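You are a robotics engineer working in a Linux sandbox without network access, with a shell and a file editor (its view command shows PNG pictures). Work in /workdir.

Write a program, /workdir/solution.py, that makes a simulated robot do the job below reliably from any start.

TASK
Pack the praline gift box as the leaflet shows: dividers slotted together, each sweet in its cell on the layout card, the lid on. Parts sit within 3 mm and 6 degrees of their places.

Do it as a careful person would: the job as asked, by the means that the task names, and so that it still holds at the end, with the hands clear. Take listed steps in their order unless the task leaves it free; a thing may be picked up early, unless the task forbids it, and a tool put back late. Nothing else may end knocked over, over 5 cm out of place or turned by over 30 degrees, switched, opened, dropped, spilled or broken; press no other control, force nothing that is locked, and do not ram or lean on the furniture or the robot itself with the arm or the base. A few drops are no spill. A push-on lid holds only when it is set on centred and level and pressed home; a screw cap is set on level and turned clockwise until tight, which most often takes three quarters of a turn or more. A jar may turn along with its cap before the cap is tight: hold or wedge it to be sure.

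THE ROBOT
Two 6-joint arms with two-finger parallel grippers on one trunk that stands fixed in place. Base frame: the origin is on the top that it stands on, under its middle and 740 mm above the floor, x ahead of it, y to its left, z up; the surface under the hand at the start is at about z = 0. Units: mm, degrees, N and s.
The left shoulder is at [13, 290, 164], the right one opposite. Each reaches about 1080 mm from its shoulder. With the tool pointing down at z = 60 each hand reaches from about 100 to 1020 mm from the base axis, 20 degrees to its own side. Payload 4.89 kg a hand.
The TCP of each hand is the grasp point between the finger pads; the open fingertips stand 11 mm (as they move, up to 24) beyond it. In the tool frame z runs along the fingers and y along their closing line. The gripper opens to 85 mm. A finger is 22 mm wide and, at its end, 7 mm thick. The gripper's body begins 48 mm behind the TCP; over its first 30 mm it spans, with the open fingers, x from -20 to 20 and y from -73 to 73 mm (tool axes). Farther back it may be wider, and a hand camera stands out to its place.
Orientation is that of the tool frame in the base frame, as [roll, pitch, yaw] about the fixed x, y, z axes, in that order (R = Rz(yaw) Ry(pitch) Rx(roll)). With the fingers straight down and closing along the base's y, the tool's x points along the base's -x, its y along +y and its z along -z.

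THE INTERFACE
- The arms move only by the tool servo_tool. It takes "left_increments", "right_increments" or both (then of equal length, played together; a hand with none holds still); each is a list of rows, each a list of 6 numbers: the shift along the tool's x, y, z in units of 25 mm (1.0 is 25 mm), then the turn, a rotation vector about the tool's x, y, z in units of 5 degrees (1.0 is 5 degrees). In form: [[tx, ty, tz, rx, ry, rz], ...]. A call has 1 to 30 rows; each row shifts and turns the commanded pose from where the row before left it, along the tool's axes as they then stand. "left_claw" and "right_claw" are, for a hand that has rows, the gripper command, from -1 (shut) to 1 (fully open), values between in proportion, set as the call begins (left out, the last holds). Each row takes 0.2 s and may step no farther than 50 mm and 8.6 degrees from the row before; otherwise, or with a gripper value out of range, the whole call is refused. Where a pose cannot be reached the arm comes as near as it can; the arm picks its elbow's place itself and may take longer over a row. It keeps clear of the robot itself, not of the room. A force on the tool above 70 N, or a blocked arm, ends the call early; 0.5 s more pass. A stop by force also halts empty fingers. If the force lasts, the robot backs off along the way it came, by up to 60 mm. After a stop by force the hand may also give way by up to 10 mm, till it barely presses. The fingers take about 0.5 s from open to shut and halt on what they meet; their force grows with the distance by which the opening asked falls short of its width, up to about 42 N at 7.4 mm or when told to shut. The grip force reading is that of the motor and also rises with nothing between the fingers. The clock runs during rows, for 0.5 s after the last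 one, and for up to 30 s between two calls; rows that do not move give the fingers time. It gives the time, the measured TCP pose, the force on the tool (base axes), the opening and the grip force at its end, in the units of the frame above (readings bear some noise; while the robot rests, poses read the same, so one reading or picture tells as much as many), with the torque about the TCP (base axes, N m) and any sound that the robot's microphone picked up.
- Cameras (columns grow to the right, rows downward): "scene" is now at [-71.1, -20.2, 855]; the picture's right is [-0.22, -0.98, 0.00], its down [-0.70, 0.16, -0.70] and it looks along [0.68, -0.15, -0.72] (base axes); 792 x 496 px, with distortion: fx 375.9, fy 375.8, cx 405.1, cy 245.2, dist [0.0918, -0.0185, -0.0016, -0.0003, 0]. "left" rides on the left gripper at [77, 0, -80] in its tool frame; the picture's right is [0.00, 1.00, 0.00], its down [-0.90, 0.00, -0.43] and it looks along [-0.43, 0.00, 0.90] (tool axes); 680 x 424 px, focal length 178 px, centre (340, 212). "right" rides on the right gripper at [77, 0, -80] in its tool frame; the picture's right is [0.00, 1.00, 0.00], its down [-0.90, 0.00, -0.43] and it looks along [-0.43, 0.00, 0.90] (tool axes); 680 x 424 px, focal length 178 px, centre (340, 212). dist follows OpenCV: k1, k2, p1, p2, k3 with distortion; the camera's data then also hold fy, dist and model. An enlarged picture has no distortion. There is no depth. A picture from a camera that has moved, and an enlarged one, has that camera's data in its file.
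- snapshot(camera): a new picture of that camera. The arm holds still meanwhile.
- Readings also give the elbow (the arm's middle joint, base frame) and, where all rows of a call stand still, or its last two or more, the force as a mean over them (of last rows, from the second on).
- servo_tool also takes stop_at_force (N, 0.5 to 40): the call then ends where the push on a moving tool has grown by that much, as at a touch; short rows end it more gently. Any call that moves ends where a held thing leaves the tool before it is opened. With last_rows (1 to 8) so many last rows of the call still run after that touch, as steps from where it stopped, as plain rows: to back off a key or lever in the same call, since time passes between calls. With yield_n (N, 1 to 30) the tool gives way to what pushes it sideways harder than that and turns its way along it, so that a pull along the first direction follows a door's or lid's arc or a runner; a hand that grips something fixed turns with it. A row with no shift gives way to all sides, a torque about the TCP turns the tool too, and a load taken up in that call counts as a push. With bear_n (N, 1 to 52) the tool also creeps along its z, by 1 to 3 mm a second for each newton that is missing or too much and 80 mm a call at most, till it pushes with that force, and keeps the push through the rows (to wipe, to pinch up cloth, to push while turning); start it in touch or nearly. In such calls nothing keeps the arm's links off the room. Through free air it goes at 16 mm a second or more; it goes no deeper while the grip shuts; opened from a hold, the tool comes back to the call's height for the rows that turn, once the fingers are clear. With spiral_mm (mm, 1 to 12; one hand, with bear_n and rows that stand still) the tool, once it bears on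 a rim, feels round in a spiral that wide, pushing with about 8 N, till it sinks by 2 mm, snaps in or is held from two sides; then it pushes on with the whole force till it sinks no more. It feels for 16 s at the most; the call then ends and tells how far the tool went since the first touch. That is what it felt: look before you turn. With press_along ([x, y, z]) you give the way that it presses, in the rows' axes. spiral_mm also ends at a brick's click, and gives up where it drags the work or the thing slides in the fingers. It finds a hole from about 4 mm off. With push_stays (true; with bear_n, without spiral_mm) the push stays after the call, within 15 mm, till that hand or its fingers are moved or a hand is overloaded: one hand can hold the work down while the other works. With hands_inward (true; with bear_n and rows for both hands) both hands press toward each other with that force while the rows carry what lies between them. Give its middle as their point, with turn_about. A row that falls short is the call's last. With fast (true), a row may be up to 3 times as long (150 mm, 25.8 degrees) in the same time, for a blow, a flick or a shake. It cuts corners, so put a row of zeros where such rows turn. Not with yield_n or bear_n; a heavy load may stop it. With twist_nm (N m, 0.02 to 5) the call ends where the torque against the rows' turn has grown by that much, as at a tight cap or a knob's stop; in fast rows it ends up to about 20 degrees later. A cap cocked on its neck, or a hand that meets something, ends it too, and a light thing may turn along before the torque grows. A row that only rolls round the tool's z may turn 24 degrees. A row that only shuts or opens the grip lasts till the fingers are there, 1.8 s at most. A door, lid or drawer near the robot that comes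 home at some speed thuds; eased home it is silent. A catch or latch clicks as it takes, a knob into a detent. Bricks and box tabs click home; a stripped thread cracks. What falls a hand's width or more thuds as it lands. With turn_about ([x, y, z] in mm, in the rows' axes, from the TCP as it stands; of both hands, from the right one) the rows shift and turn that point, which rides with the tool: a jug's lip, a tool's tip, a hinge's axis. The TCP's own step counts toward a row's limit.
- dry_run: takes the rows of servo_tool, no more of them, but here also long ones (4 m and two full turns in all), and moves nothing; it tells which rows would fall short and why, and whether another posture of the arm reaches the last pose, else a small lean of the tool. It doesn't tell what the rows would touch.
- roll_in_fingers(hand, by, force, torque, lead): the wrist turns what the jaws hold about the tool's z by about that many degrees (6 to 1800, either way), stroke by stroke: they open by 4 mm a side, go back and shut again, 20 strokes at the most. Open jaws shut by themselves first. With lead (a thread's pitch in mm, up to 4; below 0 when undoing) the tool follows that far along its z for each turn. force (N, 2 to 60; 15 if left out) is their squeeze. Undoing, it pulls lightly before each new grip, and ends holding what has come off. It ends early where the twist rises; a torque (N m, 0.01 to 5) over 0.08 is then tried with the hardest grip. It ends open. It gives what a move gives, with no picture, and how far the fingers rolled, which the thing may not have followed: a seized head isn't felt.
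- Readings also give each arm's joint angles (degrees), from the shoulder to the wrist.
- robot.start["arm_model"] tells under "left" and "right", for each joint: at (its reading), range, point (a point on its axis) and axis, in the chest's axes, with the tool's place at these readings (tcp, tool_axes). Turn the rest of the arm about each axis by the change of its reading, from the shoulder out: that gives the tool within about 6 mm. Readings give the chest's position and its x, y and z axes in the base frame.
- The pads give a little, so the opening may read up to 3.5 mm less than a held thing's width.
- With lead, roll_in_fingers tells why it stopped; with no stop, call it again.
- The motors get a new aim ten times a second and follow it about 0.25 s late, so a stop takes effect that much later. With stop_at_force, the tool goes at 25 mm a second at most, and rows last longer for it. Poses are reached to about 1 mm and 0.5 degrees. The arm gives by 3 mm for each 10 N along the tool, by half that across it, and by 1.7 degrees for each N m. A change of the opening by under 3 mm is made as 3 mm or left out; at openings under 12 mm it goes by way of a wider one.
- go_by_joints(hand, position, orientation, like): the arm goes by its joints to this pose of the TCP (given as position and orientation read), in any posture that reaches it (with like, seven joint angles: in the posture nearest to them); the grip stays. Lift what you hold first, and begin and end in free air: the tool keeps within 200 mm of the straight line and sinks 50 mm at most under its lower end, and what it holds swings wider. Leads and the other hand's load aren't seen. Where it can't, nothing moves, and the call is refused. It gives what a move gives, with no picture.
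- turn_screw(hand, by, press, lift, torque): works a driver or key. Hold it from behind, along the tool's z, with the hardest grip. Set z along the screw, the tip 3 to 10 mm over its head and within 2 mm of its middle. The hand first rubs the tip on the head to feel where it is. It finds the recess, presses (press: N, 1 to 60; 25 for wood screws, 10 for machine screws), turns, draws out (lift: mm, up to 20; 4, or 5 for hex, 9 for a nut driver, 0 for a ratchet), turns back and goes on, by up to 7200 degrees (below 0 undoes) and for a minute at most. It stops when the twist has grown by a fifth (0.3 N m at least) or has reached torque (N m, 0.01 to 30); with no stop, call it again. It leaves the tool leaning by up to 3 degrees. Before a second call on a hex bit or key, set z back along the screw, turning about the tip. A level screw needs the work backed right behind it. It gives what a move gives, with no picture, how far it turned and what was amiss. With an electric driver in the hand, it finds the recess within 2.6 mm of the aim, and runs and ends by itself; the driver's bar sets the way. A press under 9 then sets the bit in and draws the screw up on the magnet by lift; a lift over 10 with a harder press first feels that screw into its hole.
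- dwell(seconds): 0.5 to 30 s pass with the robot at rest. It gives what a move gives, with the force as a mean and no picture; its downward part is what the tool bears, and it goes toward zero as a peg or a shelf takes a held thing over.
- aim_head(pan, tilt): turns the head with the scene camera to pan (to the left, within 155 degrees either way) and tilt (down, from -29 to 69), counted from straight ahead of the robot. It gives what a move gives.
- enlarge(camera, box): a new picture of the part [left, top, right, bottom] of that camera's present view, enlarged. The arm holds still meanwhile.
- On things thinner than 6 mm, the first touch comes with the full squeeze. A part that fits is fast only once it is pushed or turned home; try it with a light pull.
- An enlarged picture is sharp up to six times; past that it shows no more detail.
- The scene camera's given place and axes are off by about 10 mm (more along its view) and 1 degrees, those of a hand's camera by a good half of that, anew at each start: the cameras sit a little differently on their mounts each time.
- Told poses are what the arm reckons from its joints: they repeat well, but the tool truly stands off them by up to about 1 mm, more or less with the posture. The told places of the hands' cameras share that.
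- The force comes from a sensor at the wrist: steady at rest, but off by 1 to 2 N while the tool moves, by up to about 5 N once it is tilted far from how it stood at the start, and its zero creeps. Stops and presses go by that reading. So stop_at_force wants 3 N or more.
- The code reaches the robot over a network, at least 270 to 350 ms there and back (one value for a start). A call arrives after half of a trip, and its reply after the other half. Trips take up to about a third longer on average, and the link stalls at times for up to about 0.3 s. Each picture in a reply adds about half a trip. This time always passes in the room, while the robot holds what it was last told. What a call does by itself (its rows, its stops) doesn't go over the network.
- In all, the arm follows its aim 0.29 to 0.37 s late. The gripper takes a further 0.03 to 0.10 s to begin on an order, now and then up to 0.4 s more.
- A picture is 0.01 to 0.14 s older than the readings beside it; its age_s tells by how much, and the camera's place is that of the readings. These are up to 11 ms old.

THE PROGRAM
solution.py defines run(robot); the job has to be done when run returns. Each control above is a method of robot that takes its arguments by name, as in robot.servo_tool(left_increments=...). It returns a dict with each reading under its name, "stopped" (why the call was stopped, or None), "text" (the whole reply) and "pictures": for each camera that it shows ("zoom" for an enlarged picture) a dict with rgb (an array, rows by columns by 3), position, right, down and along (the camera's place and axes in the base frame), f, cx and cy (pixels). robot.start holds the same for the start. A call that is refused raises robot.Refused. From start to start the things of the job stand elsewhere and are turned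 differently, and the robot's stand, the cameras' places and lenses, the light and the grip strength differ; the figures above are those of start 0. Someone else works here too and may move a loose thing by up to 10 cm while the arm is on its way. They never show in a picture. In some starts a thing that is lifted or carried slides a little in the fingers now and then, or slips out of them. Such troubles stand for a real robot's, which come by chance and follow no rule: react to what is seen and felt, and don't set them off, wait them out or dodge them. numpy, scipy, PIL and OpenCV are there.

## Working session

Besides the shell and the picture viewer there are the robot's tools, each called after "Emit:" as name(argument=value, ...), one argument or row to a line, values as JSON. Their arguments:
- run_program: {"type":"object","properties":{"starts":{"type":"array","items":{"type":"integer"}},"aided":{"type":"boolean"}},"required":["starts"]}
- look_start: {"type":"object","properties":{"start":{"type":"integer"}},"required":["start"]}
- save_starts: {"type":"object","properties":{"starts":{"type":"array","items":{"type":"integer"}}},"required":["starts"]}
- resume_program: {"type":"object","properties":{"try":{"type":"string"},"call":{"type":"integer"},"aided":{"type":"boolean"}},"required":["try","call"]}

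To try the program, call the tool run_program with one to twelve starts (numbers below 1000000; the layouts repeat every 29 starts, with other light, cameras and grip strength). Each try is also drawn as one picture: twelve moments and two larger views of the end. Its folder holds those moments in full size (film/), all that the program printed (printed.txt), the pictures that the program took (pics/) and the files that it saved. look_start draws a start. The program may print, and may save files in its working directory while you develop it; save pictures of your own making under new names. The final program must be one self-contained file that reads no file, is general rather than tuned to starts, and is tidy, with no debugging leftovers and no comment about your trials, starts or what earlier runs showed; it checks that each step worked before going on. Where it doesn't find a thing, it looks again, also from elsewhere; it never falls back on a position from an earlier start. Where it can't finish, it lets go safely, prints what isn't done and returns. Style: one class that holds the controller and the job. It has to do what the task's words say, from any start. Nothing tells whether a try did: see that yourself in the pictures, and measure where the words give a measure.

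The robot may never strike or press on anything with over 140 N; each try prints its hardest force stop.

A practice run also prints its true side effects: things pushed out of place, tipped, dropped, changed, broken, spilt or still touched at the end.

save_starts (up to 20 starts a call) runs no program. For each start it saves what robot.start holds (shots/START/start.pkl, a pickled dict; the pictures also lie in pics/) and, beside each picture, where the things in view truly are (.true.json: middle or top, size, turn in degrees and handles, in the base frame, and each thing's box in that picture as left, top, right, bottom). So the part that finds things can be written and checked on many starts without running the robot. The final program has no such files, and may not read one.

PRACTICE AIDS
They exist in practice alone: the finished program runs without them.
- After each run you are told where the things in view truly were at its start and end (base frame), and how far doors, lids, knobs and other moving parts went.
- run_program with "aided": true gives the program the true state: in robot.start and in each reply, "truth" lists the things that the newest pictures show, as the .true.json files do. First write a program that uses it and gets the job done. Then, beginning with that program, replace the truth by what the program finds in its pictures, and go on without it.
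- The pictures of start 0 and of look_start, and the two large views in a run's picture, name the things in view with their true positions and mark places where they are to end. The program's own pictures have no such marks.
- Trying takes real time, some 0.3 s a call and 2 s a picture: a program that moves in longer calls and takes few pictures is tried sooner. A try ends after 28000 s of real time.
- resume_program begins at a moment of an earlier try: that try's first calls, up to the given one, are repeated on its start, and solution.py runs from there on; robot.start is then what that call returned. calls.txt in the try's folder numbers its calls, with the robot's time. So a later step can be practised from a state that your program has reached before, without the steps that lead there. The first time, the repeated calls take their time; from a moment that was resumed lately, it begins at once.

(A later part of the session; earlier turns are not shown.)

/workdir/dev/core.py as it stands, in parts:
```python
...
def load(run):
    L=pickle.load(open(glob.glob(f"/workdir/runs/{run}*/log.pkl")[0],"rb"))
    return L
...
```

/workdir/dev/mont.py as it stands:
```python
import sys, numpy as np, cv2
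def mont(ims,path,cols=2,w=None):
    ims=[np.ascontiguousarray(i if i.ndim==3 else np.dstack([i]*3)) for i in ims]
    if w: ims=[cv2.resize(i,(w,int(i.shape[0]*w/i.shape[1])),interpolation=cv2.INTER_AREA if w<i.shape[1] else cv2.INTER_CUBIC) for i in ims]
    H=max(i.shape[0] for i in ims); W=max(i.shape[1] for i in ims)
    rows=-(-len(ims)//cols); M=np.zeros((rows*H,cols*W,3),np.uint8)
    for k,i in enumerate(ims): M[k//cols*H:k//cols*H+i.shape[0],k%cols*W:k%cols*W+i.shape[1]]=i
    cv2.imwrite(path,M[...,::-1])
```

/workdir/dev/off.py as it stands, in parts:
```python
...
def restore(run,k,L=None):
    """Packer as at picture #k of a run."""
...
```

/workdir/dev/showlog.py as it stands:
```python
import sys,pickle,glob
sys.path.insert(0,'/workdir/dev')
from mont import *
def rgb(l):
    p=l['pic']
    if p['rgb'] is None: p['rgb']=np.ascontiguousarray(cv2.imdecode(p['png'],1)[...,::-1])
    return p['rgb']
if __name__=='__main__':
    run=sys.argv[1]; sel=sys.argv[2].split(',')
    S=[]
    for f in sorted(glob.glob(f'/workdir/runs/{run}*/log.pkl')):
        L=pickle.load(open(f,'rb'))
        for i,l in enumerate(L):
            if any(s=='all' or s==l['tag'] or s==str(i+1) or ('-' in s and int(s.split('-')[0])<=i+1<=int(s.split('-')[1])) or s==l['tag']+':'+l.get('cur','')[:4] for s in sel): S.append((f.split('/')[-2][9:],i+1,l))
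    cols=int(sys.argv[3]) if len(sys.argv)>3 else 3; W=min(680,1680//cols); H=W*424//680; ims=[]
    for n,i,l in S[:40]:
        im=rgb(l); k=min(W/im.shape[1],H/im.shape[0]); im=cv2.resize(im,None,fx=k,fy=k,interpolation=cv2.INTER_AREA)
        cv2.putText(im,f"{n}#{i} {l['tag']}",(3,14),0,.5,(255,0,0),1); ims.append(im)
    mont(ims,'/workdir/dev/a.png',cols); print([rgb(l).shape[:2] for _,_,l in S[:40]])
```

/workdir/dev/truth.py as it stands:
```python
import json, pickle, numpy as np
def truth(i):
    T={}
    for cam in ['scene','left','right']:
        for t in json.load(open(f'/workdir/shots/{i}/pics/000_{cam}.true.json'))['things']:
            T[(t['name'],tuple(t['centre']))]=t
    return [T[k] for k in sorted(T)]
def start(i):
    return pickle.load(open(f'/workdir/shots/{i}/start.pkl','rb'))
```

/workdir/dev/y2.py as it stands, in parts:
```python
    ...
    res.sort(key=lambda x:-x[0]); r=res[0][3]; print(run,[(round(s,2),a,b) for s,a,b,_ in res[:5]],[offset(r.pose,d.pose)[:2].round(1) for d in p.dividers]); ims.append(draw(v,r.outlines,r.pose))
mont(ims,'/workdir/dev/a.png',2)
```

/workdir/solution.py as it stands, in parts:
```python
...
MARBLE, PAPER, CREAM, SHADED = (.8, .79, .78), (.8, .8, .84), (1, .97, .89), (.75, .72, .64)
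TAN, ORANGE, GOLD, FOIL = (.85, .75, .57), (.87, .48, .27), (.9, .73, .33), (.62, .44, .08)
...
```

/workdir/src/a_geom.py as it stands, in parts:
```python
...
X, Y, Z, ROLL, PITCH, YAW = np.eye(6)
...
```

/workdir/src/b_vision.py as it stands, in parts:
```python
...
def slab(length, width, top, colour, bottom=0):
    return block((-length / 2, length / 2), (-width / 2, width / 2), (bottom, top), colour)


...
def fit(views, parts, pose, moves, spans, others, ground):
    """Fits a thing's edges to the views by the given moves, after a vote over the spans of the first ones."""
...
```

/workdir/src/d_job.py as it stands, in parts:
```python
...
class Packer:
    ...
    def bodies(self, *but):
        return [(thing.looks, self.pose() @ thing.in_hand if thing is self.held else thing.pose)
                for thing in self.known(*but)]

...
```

Emit:
run_program(
  starts=[61,60,64,68,75,30],
  aided=true,
)

```text
start 61: the program ran to its end; ended at 647 s after 362 calls; force stops 0; side effects: none; picture: runs/047_start61/film.png
truly, at the start (base frame, mm): gift box middle [363.0, 52.0, 11.0], turned -88.0 degrees; long divider middle [372.0, 265.0, 15.0], turned -90.0 degrees; short divider middle [284.0, 265.0, 15.0], turned -90.0 degrees; long divider middle [416.0, 265.0, 15.0], turned -90.0 degrees; short divider middle [328.0, 265.0, 15.0], turned -90.0 degrees; dark praline middle [415.0, -176.0, 16.0], turned -90.0 degrees; white praline middle [363.0, -139.0, 15.0], turned -88.0 degrees; raspberry praline middle [413.0, -230.0, 16.0], turned -99.0 degrees; pistachio praline middle [360.0, -242.0, 15.0], turned -65.0 degrees; foiled praline middle [410.0, -110.0, 16.0], turned -89.0 degrees; blueberry praline middle [365.0,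 -186.0, 15.0], turned -100.0 degrees; marzipan bar middle [300.0, -167.0, 15.0], turned -93.0 degrees; ribboned lid middle [299.0, 455.0, 26.0], turned -115.0 degrees; praline leaflet middle [605.0, -25.0, 133.0], turned -95.0 degrees; layout card middle [520.0, 438.0, 89.0], turned -98.0 degrees; stamp leaflet middle [952.0, 600.0, 133.0], turned 90.0 degrees
truly, at the end (base frame, mm): gift box middle [364.0, 52.0, 11.0], turned -88.0 degrees; long divider middle [340.0, 50.0, 16.0], turned -88.0 degrees; short divider middle [378.0, 31.0, 16.0], turned 2.0 degrees; long divider middle [382.0, 52.0, 16.0], turned -88.0 degrees; short divider middle [377.0, 73.0, 16.0], turned 3.0 degrees; dark praline middle [218.0, 81.0, 14.0], turned 71.0 degrees; white praline middle [381.0, -79.0, 12.0], turned -38.0 degrees; raspberry praline middle [408.0, 95.0, 20.0], turned -79.0 degrees; pistachio praline middle [364.0, 13.0, 19.0], turned -42.0 degrees; foiled praline middle [380.0, 35.0, 39.0], turned -111.0 degrees; blueberry praline middle [382.0, -168.0, 17.0], turned 37.0 degrees; marzipan bar middle [305.0, 99.0, 33.0], turned -46.0 degrees; ribboned lid middle [299.0, 455.0, 26.0], turned -115.0 degrees; praline leaflet middle [605.0, -25.0, 133.0], turned -95.0 degrees; layout card middle [520.0, 438.0, 89.0], turned -98.0 degrees
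raspberry praline [408.0, 95.0, 20.0] -79.0 138 [0.0, 39.0] [-42.  46.  18.] 23
foiled praline [376.0, 29.0, 39.0] -107.0 0 [26.0, 51.0] [23. 11. 37.] 2
white praline [381.0, -79.0, 12.0] -38.0 90 [0.0, 23.0] [131.  12.  10.] 25
dark praline [218.0, 81.0, 14.0] 71.0 90 [-5.0, 32.0] [ -36. -145.   12.] 84
marzipan bar [305.0, 99.0, 33.0] -46.0 11 [13.0, 53.0] [-50. -57.  31.] 4
blueberry praline [382.0, -168.0, 17.0] 37.0 90 [-3.0, 36.0] [220.   9.  15.] 21
pistachio praline [364.0, 13.0, 19.0] -42.0 90 [0.0, 38.0] [38. -2. 17.] 25
calls 362 pics 147 cpu 48 wall 608

start 60: the program ran to its end; ended at 835 s after 436 calls; force stops 0; side effects: none; picture: runs/047_start60/film.png
truly, at the start (base frame, mm): gift box middle [765.0, -201.0, 11.0], turned 91.0 degrees; long divider middle [728.0, -415.0, 15.0], turned 90.0 degrees; short divider middle [816.0, -415.0, 15.0], turned 90.0 degrees; long divider middle [684.0, -415.0, 15.0], turned 90.0 degrees; short divider middle [772.0, -415.0, 15.0], turned 90.0 degrees; dark praline middle [690.0, 24.0, 16.0], turned 88.0 degrees; white praline middle [734.0, -18.0, 15.0], turned 97.0 degrees; raspberry praline middle [761.0, 76.0, 16.0], turned 97.0 degrees; pistachio praline middle [809.0, 103.0, 15.0], turned 90.0 degrees; foiled praline middle [692.0, -29.0, 16.0], turned 90.0 degrees; blueberry praline middle [759.0, 27.0, 15.0], turned 84.0 degrees; marzipan bar middle [809.0, 23.0, 15.0], turned 93.0 degrees; ribboned lid middle [743.0, -599.0, 26.0], turned 81.0 degrees; layout card middle [559.0, -468.0, 89.0], turned 103.0 degrees; praline leaflet middle [490.0, -60.0, 133.0], turned 93.0 degrees
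truly, at the end (base frame, mm): gift box middle [765.0, -201.0, 11.0], turned 91.0 degrees; long divider middle [697.0, -127.0, 11.0], turned 83.0 degrees; short divider middle [699.0, -380.0, 13.0], turned 104.0 degrees; long divider middle [809.0, -180.0, 18.0], turned 51.0 degrees; short divider middle [683.0, -266.0, 3.0], turned 118.0 degrees; dark praline middle [740.0, -162.0, 19.0], turned 79.0 degrees; white praline middle [859.0, -280.0, 13.0], turned 17.0 degrees; raspberry praline middle [731.0, -215.0, 20.0], turned 13.0 degrees; pistachio praline middle [745.0, -295.0, 16.0], turned 116.0 degrees; foiled praline middle [838.0, -325.0, 13.0], turned 36.0 degrees; blueberry praline middle [776.0, -296.0, 15.0], turned 170.0 degrees; marzipan bar middle [788.0, -418.0, 24.0], turned 92.0 degrees; ribboned lid middle [743.0, -599.0, 26.0], turned 81.0 degrees; layout card middle [559.0, -468.0, 89.0], turned 103.0 degrees; praline leaflet middle [490.0, -60.0, 133.0], turned 93.0 degrees
long divider [809.0, -180.0, 18.0] 51.0 100 [6.0, 29.0] [ 20. -44.  16.] 15
long divider [697.0, -127.0, 11.0] 83.0 145 [2.0, 19.0] [74. 67.  9.] 17
short divider [683.0, -266.0, 3.0] 118.0 90 [2.0, 4.0] [-64.  83.   1.] 31
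short divider [699.0, -380.0, 13.0] 104.0 90 [12.0, 14.0] [-179.   68.   11.] 12
raspberry praline [731.0, -215.0, 20.0] 13.0 90 [0.0, 39.0] [-14.  34.  18.] 39
dark praline [740.0, -162.0, 19.0] 79.0 0 [6.0, 31.0] [39. 24. 17.] 1
foiled praline [838.0, -325.0, 13.0] 36.0 90 [-5.0, 31.0] [-125.  -72.   11.] 59
white praline [859.0, -280.0, 13.0] 17.0 92 [0.0, 26.0] [-81. -93.  11.] 40
pistachio praline [746.0, -296.0, 16.0] 117.0 90 [-2.0, 33.0] [-95.  20.  14.] 25
marzipan bar [788.0, -418.0, 24.0] 92.0 0 [12.0, 36.0] [-218.  -20.   22.] 1
blueberry praline [776.0, -296.0, 15.0] 170.0 90 [0.0, 30.0] [-96. -10.  13.] 36
calls 436 pics 188 cpu 68 wall 738

start 64: the program ran to its end; ended at 784 s after 414 calls; force stops 0; side effects: none; picture: runs/047_start64/film.png
truly, at the start (base frame, mm): gift box middle [732.0, 390.0, 11.0], turned 135.0 degrees; long divider middle [879.0, 221.0, 15.0], turned 135.0 degrees; short divider middle [941.0, 283.0, 15.0], turned 135.0 degrees; long divider middle [848.0, 190.0, 15.0], turned 135.0 degrees; short divider middle [910.0, 252.0, 15.0], turned 135.0 degrees; dark praline middle [534.0, 505.0, 16.0], turned 135.0 degrees; white praline middle [605.0, 509.0, 15.0], turned 134.0 degrees; raspberry praline middle [492.0, 547.0, 16.0], turned 141.0 degrees; pistachio praline middle [535.0, 569.0, 15.0], turned 138.0 degrees; foiled praline middle [575.0, 463.0, 16.0], turned 138.0 degrees; blueberry praline middle [580.0, 551.0, 15.0], turned 135.0 degrees; marzipan bar middle [614.0, 578.0, 15.0], turned 132.0 degrees; ribboned lid middle [1010.0, 85.0, 26.0], turned 162.0 degrees; praline leaflet middle [476.0, 327.0, 133.0], turned 129.0 degrees; layout card middle [782.0, 27.0, 89.0], turned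 140.0 degrees
truly, at the end (base frame, mm): gift box middle [732.0, 390.0, 11.0], turned 135.0 degrees; long divider middle [783.0, 376.0, 21.0], turned 102.0 degrees; short divider middle [851.0, 193.0, 13.0], turned 120.0 degrees; long divider middle [666.0, 428.0, 18.0], turned 114.0 degrees; short divider middle [701.0, 308.0, 14.0], turned 101.0 degrees; dark praline middle [932.0, 241.0, 25.0], turned 130.0 degrees; white praline middle [725.0, 329.0, 18.0], turned 85.0 degrees; raspberry praline middle [782.0, 518.0, 14.0], turned 141.0 degrees; pistachio praline middle [738.0, 415.0, 18.0], turned 142.0 degrees; foiled praline middle [660.0, 494.0, 13.0], turned -136.0 degrees; blueberry praline middle [605.0, 472.0, 15.0], turned -139.0 degrees; marzipan bar middle [652.0, 559.0, 15.0], turned 120.0 degrees; ribboned lid middle [1010.0, 85.0, 26.0], turned 162.0 degrees; praline leaflet middle [476.0, 327.0, 133.0], turned 129.0 degrees; stamp body middle [530.0, -601.0, 37.0], turned -45.0 degrees
long divider [677.0, 426.0, 21.0] 103.0 80 [0.0, 42.0] [64. 13. 19.] 12
long divider [783.0, 376.0, 21.0] 102.0 90 [20.0, 22.0] [-46. -28.  19.] 10
short divider [701.0, 308.0, 14.0] 101.0 108 [0.0, 28.0] [-37.  79.  12.] 24
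short divider [851.0, 193.0, 13.0] 120.0 90 [12.0, 14.0] [-224.   53.   11.] 9
raspberry praline [782.0, 518.0, 14.0] 141.0 90 [-1.0, 28.0] [  56. -127.   12.] 67
marzipan bar [652.0, 559.0, 15.0] 120.0 0 [3.0, 27.0] [176. -63.  13.] 1
dark praline [932.0, 241.0, 25.0] 130.0 0 [12.0, 37.0] [-247.  -39.   23.] 6
pistachio praline [738.0, 415.0, 18.0] 142.0 0 [6.0, 30.0] [ 13. -23.  16.] 5
blueberry praline [605.0, 472.0, 15.0] -139.0 180 [3.0, 27.0] [147.  32.  13.] 37
white praline [725.0, 329.0, 18.0] 83.0 90 [6.0, 29.0] [-39.  47.  16.] 25
foiled praline [660.0, 494.0, 13.0] -136.0 90 [-5.0, 32.0] [124. -23.  11.] 61
calls 414 pics 163 cpu 50 wall 675

start 68: the program ran to its end; ended at 850 s after 419 calls; force stops 0; side effects: none; picture: runs/047_start68/film.png
truly, at the start (base frame, mm): gift box middle [363.0, 112.0, 11.0], turned -91.0 degrees; long divider middle [372.0, 315.0, 15.0], turned -90.0 degrees; short divider middle [284.0, 315.0, 15.0], turned -90.0 degrees; long divider middle [416.0, 315.0, 15.0], turned -90.0 degrees; short divider middle [328.0, 315.0, 15.0], turned -90.0 degrees; dark praline middle [412.0, -141.0, 16.0], turned -86.0 degrees; white praline middle [353.0, -87.0, 15.0], turned -101.0 degrees; raspberry praline middle [404.0, -194.0, 16.0], turned -83.0 degrees; pistachio praline middle [358.0, -177.0, 15.0], turned -95.0 degrees; foiled praline middle [410.0, -64.0, 16.0], turned -74.0 degrees; blueberry praline middle [347.0, -132.0, 15.0], turned -93.0 degrees; marzipan bar middle [288.0, -120.0, 15.0], turned -96.0 degrees; ribboned lid middle [266.0, 503.0, 26.0], turned -83.0 degrees; praline leaflet middle [619.0, -68.0, 133.0], turned -89.0 degrees; layout card middle [574.0, 310.0, 89.0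], turned -73.0 degrees
truly, at the end (base frame, mm): gift box middle [363.0, 112.0, 11.0], turned -91.0 degrees; long divider middle [431.0, 214.0, 10.0], turned -74.0 degrees; short divider middle [296.0, 26.0, 11.0], turned -87.0 degrees; long divider middle [320.0, 163.0, 21.0], turned -112.0 degrees; short divider middle [417.0, 104.0, 15.0], turned -91.0 degrees; dark praline middle [385.0, 26.0, 15.0], turned -82.0 degrees; white praline middle [354.0, 262.0, 24.0], turned -60.0 degrees; raspberry praline middle [338.0, 94.0, 19.0], turned -121.0 degrees; pistachio praline middle [374.0, 228.0, 12.0], turned 60.0 degrees; foiled praline middle [390.0, 113.0, 19.0], turned -125.0 degrees; blueberry praline middle [297.0, 198.0, 14.0], turned 37.0 degrees; marzipan bar middle [416.0, 364.0, 24.0], turned -82.0 degrees; ribboned lid middle [266.0, 503.0, 26.0], turned -83.0 degrees; layout card middle [574.0, 310.0, 89.0], turned -73.0 degrees
long divider [320.0, 163.0, 21.0] -112.0 90 [20.0, 22.0] [-51. -43.  19.] 13
long divider [419.0, 222.0, 20.0] -75.0 8 [2.0, 37.0] [-111.   56.   18.] 1
short divider [417.0, 104.0, 15.0] -91.0 34 [6.0, 23.0] [ 7. 55. 13.] 2
short divider [296.0, 26.0, 11.0] -87.0 28 [2.0, 20.0] [ 86. -65.   9.] 2
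foiled praline [390.0, 113.0, 19.0] -125.0 0 [6.0, 31.0] [-2. 28. 17.] 6
dark praline [385.0, 26.0, 15.0] -82.0 0 [2.0, 27.0] [85. 24. 13.] 1
raspberry praline [338.0, 94.0, 19.0] -121.0 0 [6.0, 31.0] [ 18. -24.  17.] 4
there is no clear place to look from
white praline [354.0, 262.0, 24.0] -60.0 90 [12.0, 35.0] [-150.  -10.   22.] 21
blueberry praline [297.0, 198.0, 14.0] 37.0 180 [2.0, 26.0] [-86. -66.  12.] 40
pistachio praline [374.0, 228.0, 12.0] 60.0 180 [0.0, 24.0] [-117.   11.   10.] 48
calls 419 pics 161 cpu 51 wall 723

start 75: the program ran to its end; ended at 757 s after 406 calls; force stops 0; side effects: none; picture: runs/047_start75/film.png
truly, at the start (base frame, mm): gift box middle [738.0, 392.0, 11.0], turned 133.0 degrees; long divider middle [879.0, 221.0, 15.0], turned 135.0 degrees; short divider middle [941.0, 283.0, 15.0], turned 135.0 degrees; long divider middle [848.0, 190.0, 15.0], turned 135.0 degrees; short divider middle [910.0, 252.0, 15.0], turned 135.0 degrees; dark praline middle [534.0, 520.0, 16.0], turned 133.0 degrees; white praline middle [617.0, 518.0, 15.0], turned 143.0 degrees; raspberry praline middle [504.0, 561.0, 16.0], turned 130.0 degrees; pistachio praline middle [549.0, 595.0, 15.0], turned 132.0 degrees; foiled praline middle [584.0, 469.0, 16.0], turned 132.0 degrees; blueberry praline middle [572.0, 547.0, 15.0], turned 131.0 degrees; marzipan bar middle [622.0, 591.0, 15.0], turned 135.0 degrees; ribboned lid middle [1024.0, 70.0, 26.0], turned 171.0 degrees; praline leaflet middle [442.0, 358.0, 133.0], turned 134.0 degrees; layout card middle [759.0, -13.0, 89.0], turned 128.0 degrees
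truly, at the end (base frame, mm): gift box middle [738.0, 392.0, 11.0], turned 133.0 degrees; long divider middle [804.0, 390.0, 21.0], turned 67.0 degrees; short divider middle [674.0, 432.0, 17.0], turned 100.0 degrees; long divider middle [726.0, 390.0, 7.0], turned 90.0 degrees; short divider middle [834.0, 243.0, 13.0], turned -178.0 degrees; dark praline middle [819.0, 345.0, 16.0], turned 93.0 degrees; white praline middle [731.0, 356.0, 20.0], turned 174.0 degrees; raspberry praline middle [757.0, 411.0, 19.0], turned 106.0 degrees; pistachio praline middle [933.0, 230.0, 24.0], turned 122.0 degrees; foiled praline middle [798.0, 270.0, 13.0], turned -123.0 degrees; blueberry praline middle [615.0, 436.0, 13.0], turned -172.0 degrees; marzipan bar middle [650.0, 581.0, 15.0], turned 140.0 degrees; ribboned lid middle [1024.0, 70.0, 26.0], turned 171.0 degrees; praline leaflet middle [442.0, 358.0, 133.0], turned 134.0 degrees; layout card middle [759.0, -13.0, 89.0], turned 128.0 degrees; stamp body middle [530.0, -601.0, 37.0], turned -45.0 degrees
long divider [727.0, 390.0, 7.0] 90.0 90 [6.0, 8.0] [ 5. 10.  5.] 5
long divider [809.0, 389.0, 21.0] 87.0 90 [20.0, 22.0] [-51. -49.  19.] 12
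short divider [834.0, 244.0, 13.0] -179.0 90 [12.0, 14.0] [-174.   32.   11.] 8
short divider [674.0, 432.0, 17.0] 100.0 78 [0.0, 35.0] [72. 20. 15.] 10
marzipan bar [650.0, 581.0, 15.0] 140.0 0 [3.0, 27.0] [197. -65.  13.] 3
white praline [731.0, 356.0, 20.0] 174.0 90 [8.0, 31.0] [-22.  30.  18.] 36
blueberry praline [615.0, 436.0, 13.0] -172.0 90 [-5.0, 32.0] [116.  60.  11.] 49
raspberry praline [757.0, 411.0, 19.0] 106.0 0 [6.0, 31.0] [  0. -26.  17.] 2
pistachio praline [933.0, 230.0, 24.0] 122.0 0 [12.0, 36.0] [-252.  -31.   22.] 21
dark praline [819.0, 345.0, 16.0] 93.0 90 [0.0, 31.0] [-90. -26.  14.] 56
foiled praline [798.0, 270.0, 13.0] -123.0 90 [-5.0, 32.0] [-131.   40.   11.] 65
calls 406 pics 164 cpu 48 wall 660

start 30: the program ran to its end; ended at 805 s after 395 calls; force stops 0; side effects: none; picture: runs/047_start30/film.png
truly, at the start (base frame, mm): gift box middle [761.0, -202.0, 11.0], turned 85.0 degrees; long divider middle [728.0, -415.0, 15.0], turned 90.0 degrees; short divider middle [816.0, -415.0, 15.0], turned 90.0 degrees; long divider middle [684.0, -415.0, 15.0], turned 90.0 degrees; short divider middle [772.0, -415.0, 15.0], turned 90.0 degrees; dark praline middle [686.0, 36.0, 16.0], turned 90.0 degrees; white praline middle [748.0, -18.0, 15.0], turned 90.0 degrees; raspberry praline middle [682.0, 98.0, 16.0], turned 89.0 degrees; pistachio praline middle [733.0, 92.0, 15.0], turned 105.0 degrees; foiled praline middle [681.0, -33.0, 16.0], turned 72.0 degrees; blueberry praline middle [735.0, 37.0, 15.0], turned 93.0 degrees; marzipan bar middle [796.0, 15.0, 15.0], turned 98.0 degrees; ribboned lid middle [790.0, -634.0, 26.0], turned 85.0 degrees; praline leaflet middle [530.0, -67.0, 133.0], turned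 91.0 degrees; layout card middle [482.0, -425.0, 89.0], turned 70.0 degrees
truly, at the end (base frame, mm): gift box middle [761.0, -202.0, 11.0], turned 85.0 degrees; long divider middle [753.0, -196.0, 7.0], turned 121.0 degrees; short divider middle [789.0, -373.0, 13.0], turned 137.0 degrees; long divider middle [765.0, -279.0, 17.0], turned 38.0 degrees; short divider middle [782.0, -81.0, 4.0], turned 122.0 degrees; dark praline middle [642.0, -272.0, 14.0], turned 86.0 degrees; white praline middle [845.0, -109.0, 14.0], turned 7.0 degrees; raspberry praline middle [540.0, -502.0, 13.0], turned 62.0 degrees; pistachio praline middle [730.0, -68.0, 14.0], turned 160.0 degrees; foiled praline middle [641.0, -215.0, 13.0], turned 81.0 degrees; blueberry praline middle [759.0, -165.0, 19.0], turned -171.0 degrees; marzipan bar middle [750.0, -456.0, 24.0], turned 57.0 degrees; ribboned lid middle [790.0, -634.0, 26.0], turned 85.0 degrees; praline leaflet middle [530.0, -67.0, 133.0], turned 91.0 degrees; layout card middle [482.0, -425.0, 89.0], turned 70.0 degrees
long divider [766.0, -279.0, 17.0] 38.0 103 [0.0, 34.0] [-77. -13.  15.] 14
long divider [753.0, -195.0, 7.0] 120.0 90 [6.0, 8.0] [5. 8. 5.] 6
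short divider [782.0, -81.0, 4.0] 122.0 90 [2.0, 5.0] [121. -10.   2.] 10
short divider [789.0, -373.0, 13.0] 137.0 90 [12.0, 14.0] [-169.  -45.   11.] 10
there is no clear place to look from
there is no clear place to look from
pistachio praline [730.0, -68.0, 14.0] 160.0 85 [-6.0, 34.0] [129.  43.  12.] 31
marzipan bar [750.0, -456.0, 24.0] 57.0 0 [12.0, 36.0] [-255.  -14.   22.] 3
blueberry praline [759.0, -165.0, 19.0] -171.0 90 [4.0, 35.0] [35.  5. 17.] 26
there is no clear place to look from
white praline [845.0, -109.0, 14.0] 7.0 90 [2.0, 25.0] [ 99. -75.  12.] 53
calls 395 pics 162 cpu 63 wall 714
```

```bash
cd /workdir; grep -h "measure \(board\|mat\|rack\)" runs/047_*/trace.txt | cut -c1-90; cd dev; python3 - <<'E'
from core import *
ims=[]
for run in ('047_start61','047_start64'):
    L=load(run); C=[l for l in L if l['tag']=='close']
    for l in C[::4]+[]:
        im=rgb(l); k=min(335/im.shape[1],230/im.shape[0]); im=cv2.resize(im,None,fx=k,fy=k,interpolation=cv2.INTER_AREA); cv2.putText(im,f"{l['cur']} {l['true']['tilt']}",(3,14),0,.5,(255,0,0),1); ims.append(im)
mont(ims,'/workdir/dev/a.png',5)
E
```

```text
[66 #43] measure board 1 True 0.99 moved [-3.8 -9.9  0.   0.4]  
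[68 #44] measure mat 1 True 0.50 moved [-3.2  1.   0.   0.5]  
[71 #45] measure rack 1 True 0.99 moved [-1.4 -2.   0.  -0. ]  
[78 #53] measure board 1 True 0.99 moved [-8.7  1.1  0.   0.1]  
[80 #54] measure mat 1 True 0.50 moved [-2.5  0.5  0.   0.2]  
[83 #55] measure rack 1 True 0.92 moved [-3.5  0.8  0.   2.7]  
[53 #35] measure board 1 True 0.99 moved [-4.2  7.2  0.  -0.1]  
[55 #36] measure mat 1 True 0.50 moved [4.2 0.1 0.  0.1]  
[57 #37] measure rack 1 True 0.96 moved [ 2.2 -4.7  0.  -3.1]  
[55 #35] measure board 1 True 0.99 moved [  1.7 -22.    0.    0.5]  
[57 #36] measure mat 1 True 0.50 moved [3.3 2.1 0.  0.6]  
[59 #37] measure rack 1 True 0.99 moved [-1.5  2.2  0.   1.7]  
[55 #37] measure board 1 True 0.99 moved [-0.8 -0.3  0.   0.5]  
[57 #38] measure mat 1 True 0.50 moved [-1.7 -0.1  0.   0.5]  
[59 #39] measure rack 1 True 0.90 moved [ 1.2 -2.8  0.   0.1]  
[56 #36] measure board 1 True 0.70 moved [ 3.  26.7  0.   0.2]  
[58 #37] measure mat 1 True 0.50 moved [3.7 2.8 0.  0.5]  
[60 #38] measure rack 1 True 0.99 moved [-0.  -1.2  0.   0. ]  
```

View /workdir/dev/a.png

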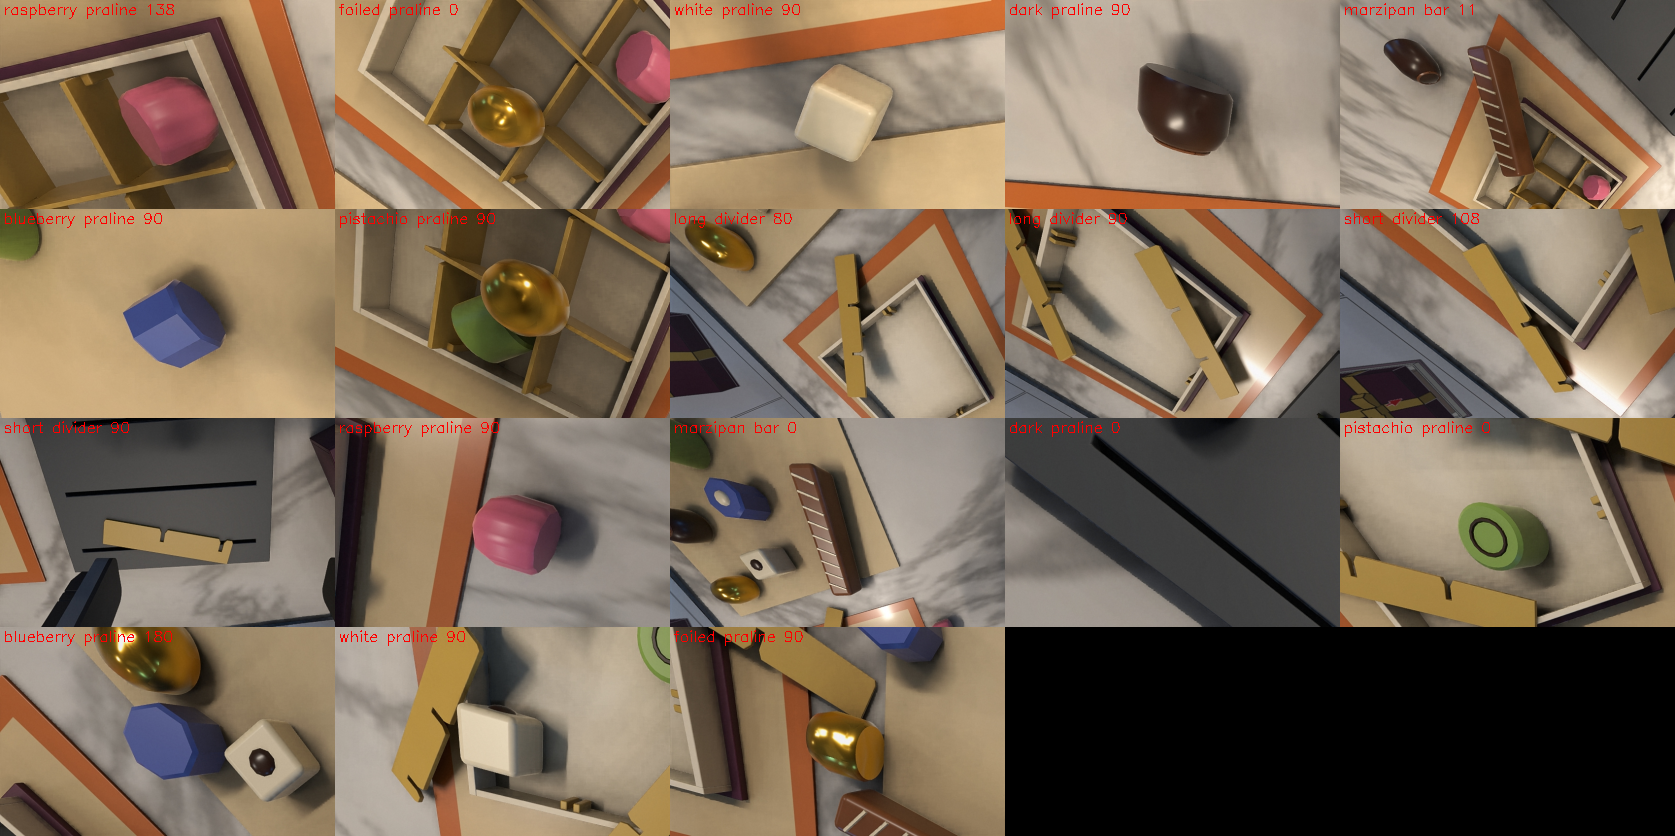

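```bash
cd /workdir/dev; cat > y2.py <<'E'
from off import *
for run in ('047_start61','047_start60','047_start64'):
    L=load(run); k=[i for i,l in enumerate(L) if l['tag']=='measure_surfaces'][1]+1
    p,v,_=restore(run,k,L); res=[]
    for a in range(216,236,2):
      for b in (198,200,202):
        r=fit([v],[slab(a,b,1.9,ORANGE),slab(a-20,b-20,2,TAN)],p.mat.pose,np.array([X,Y,YAW]),(9,9,3),p.bodies(p.mat),MARBLE); res.append((r.support,a,b,r))
    res.sort(key=lambda x:-x[0]); r=res[0][3]; print(run,[(round(float(s),2),a,b) for s,a,b,_ in res[:4]])
E
python3 y2.py
```

```text
047_start61 [(0.82, 220, 198), (0.81, 218, 198), (0.76, 220, 200), (0.76, 218, 200)]
047_start60 [(0.88, 218, 198), (0.82, 220, 198), (0.76, 220, 200), (0.76, 218, 200)]
047_start64 [(0.84, 220, 198), (0.82, 218, 198), (0.79, 218, 200), (0.79, 220, 200)]
```

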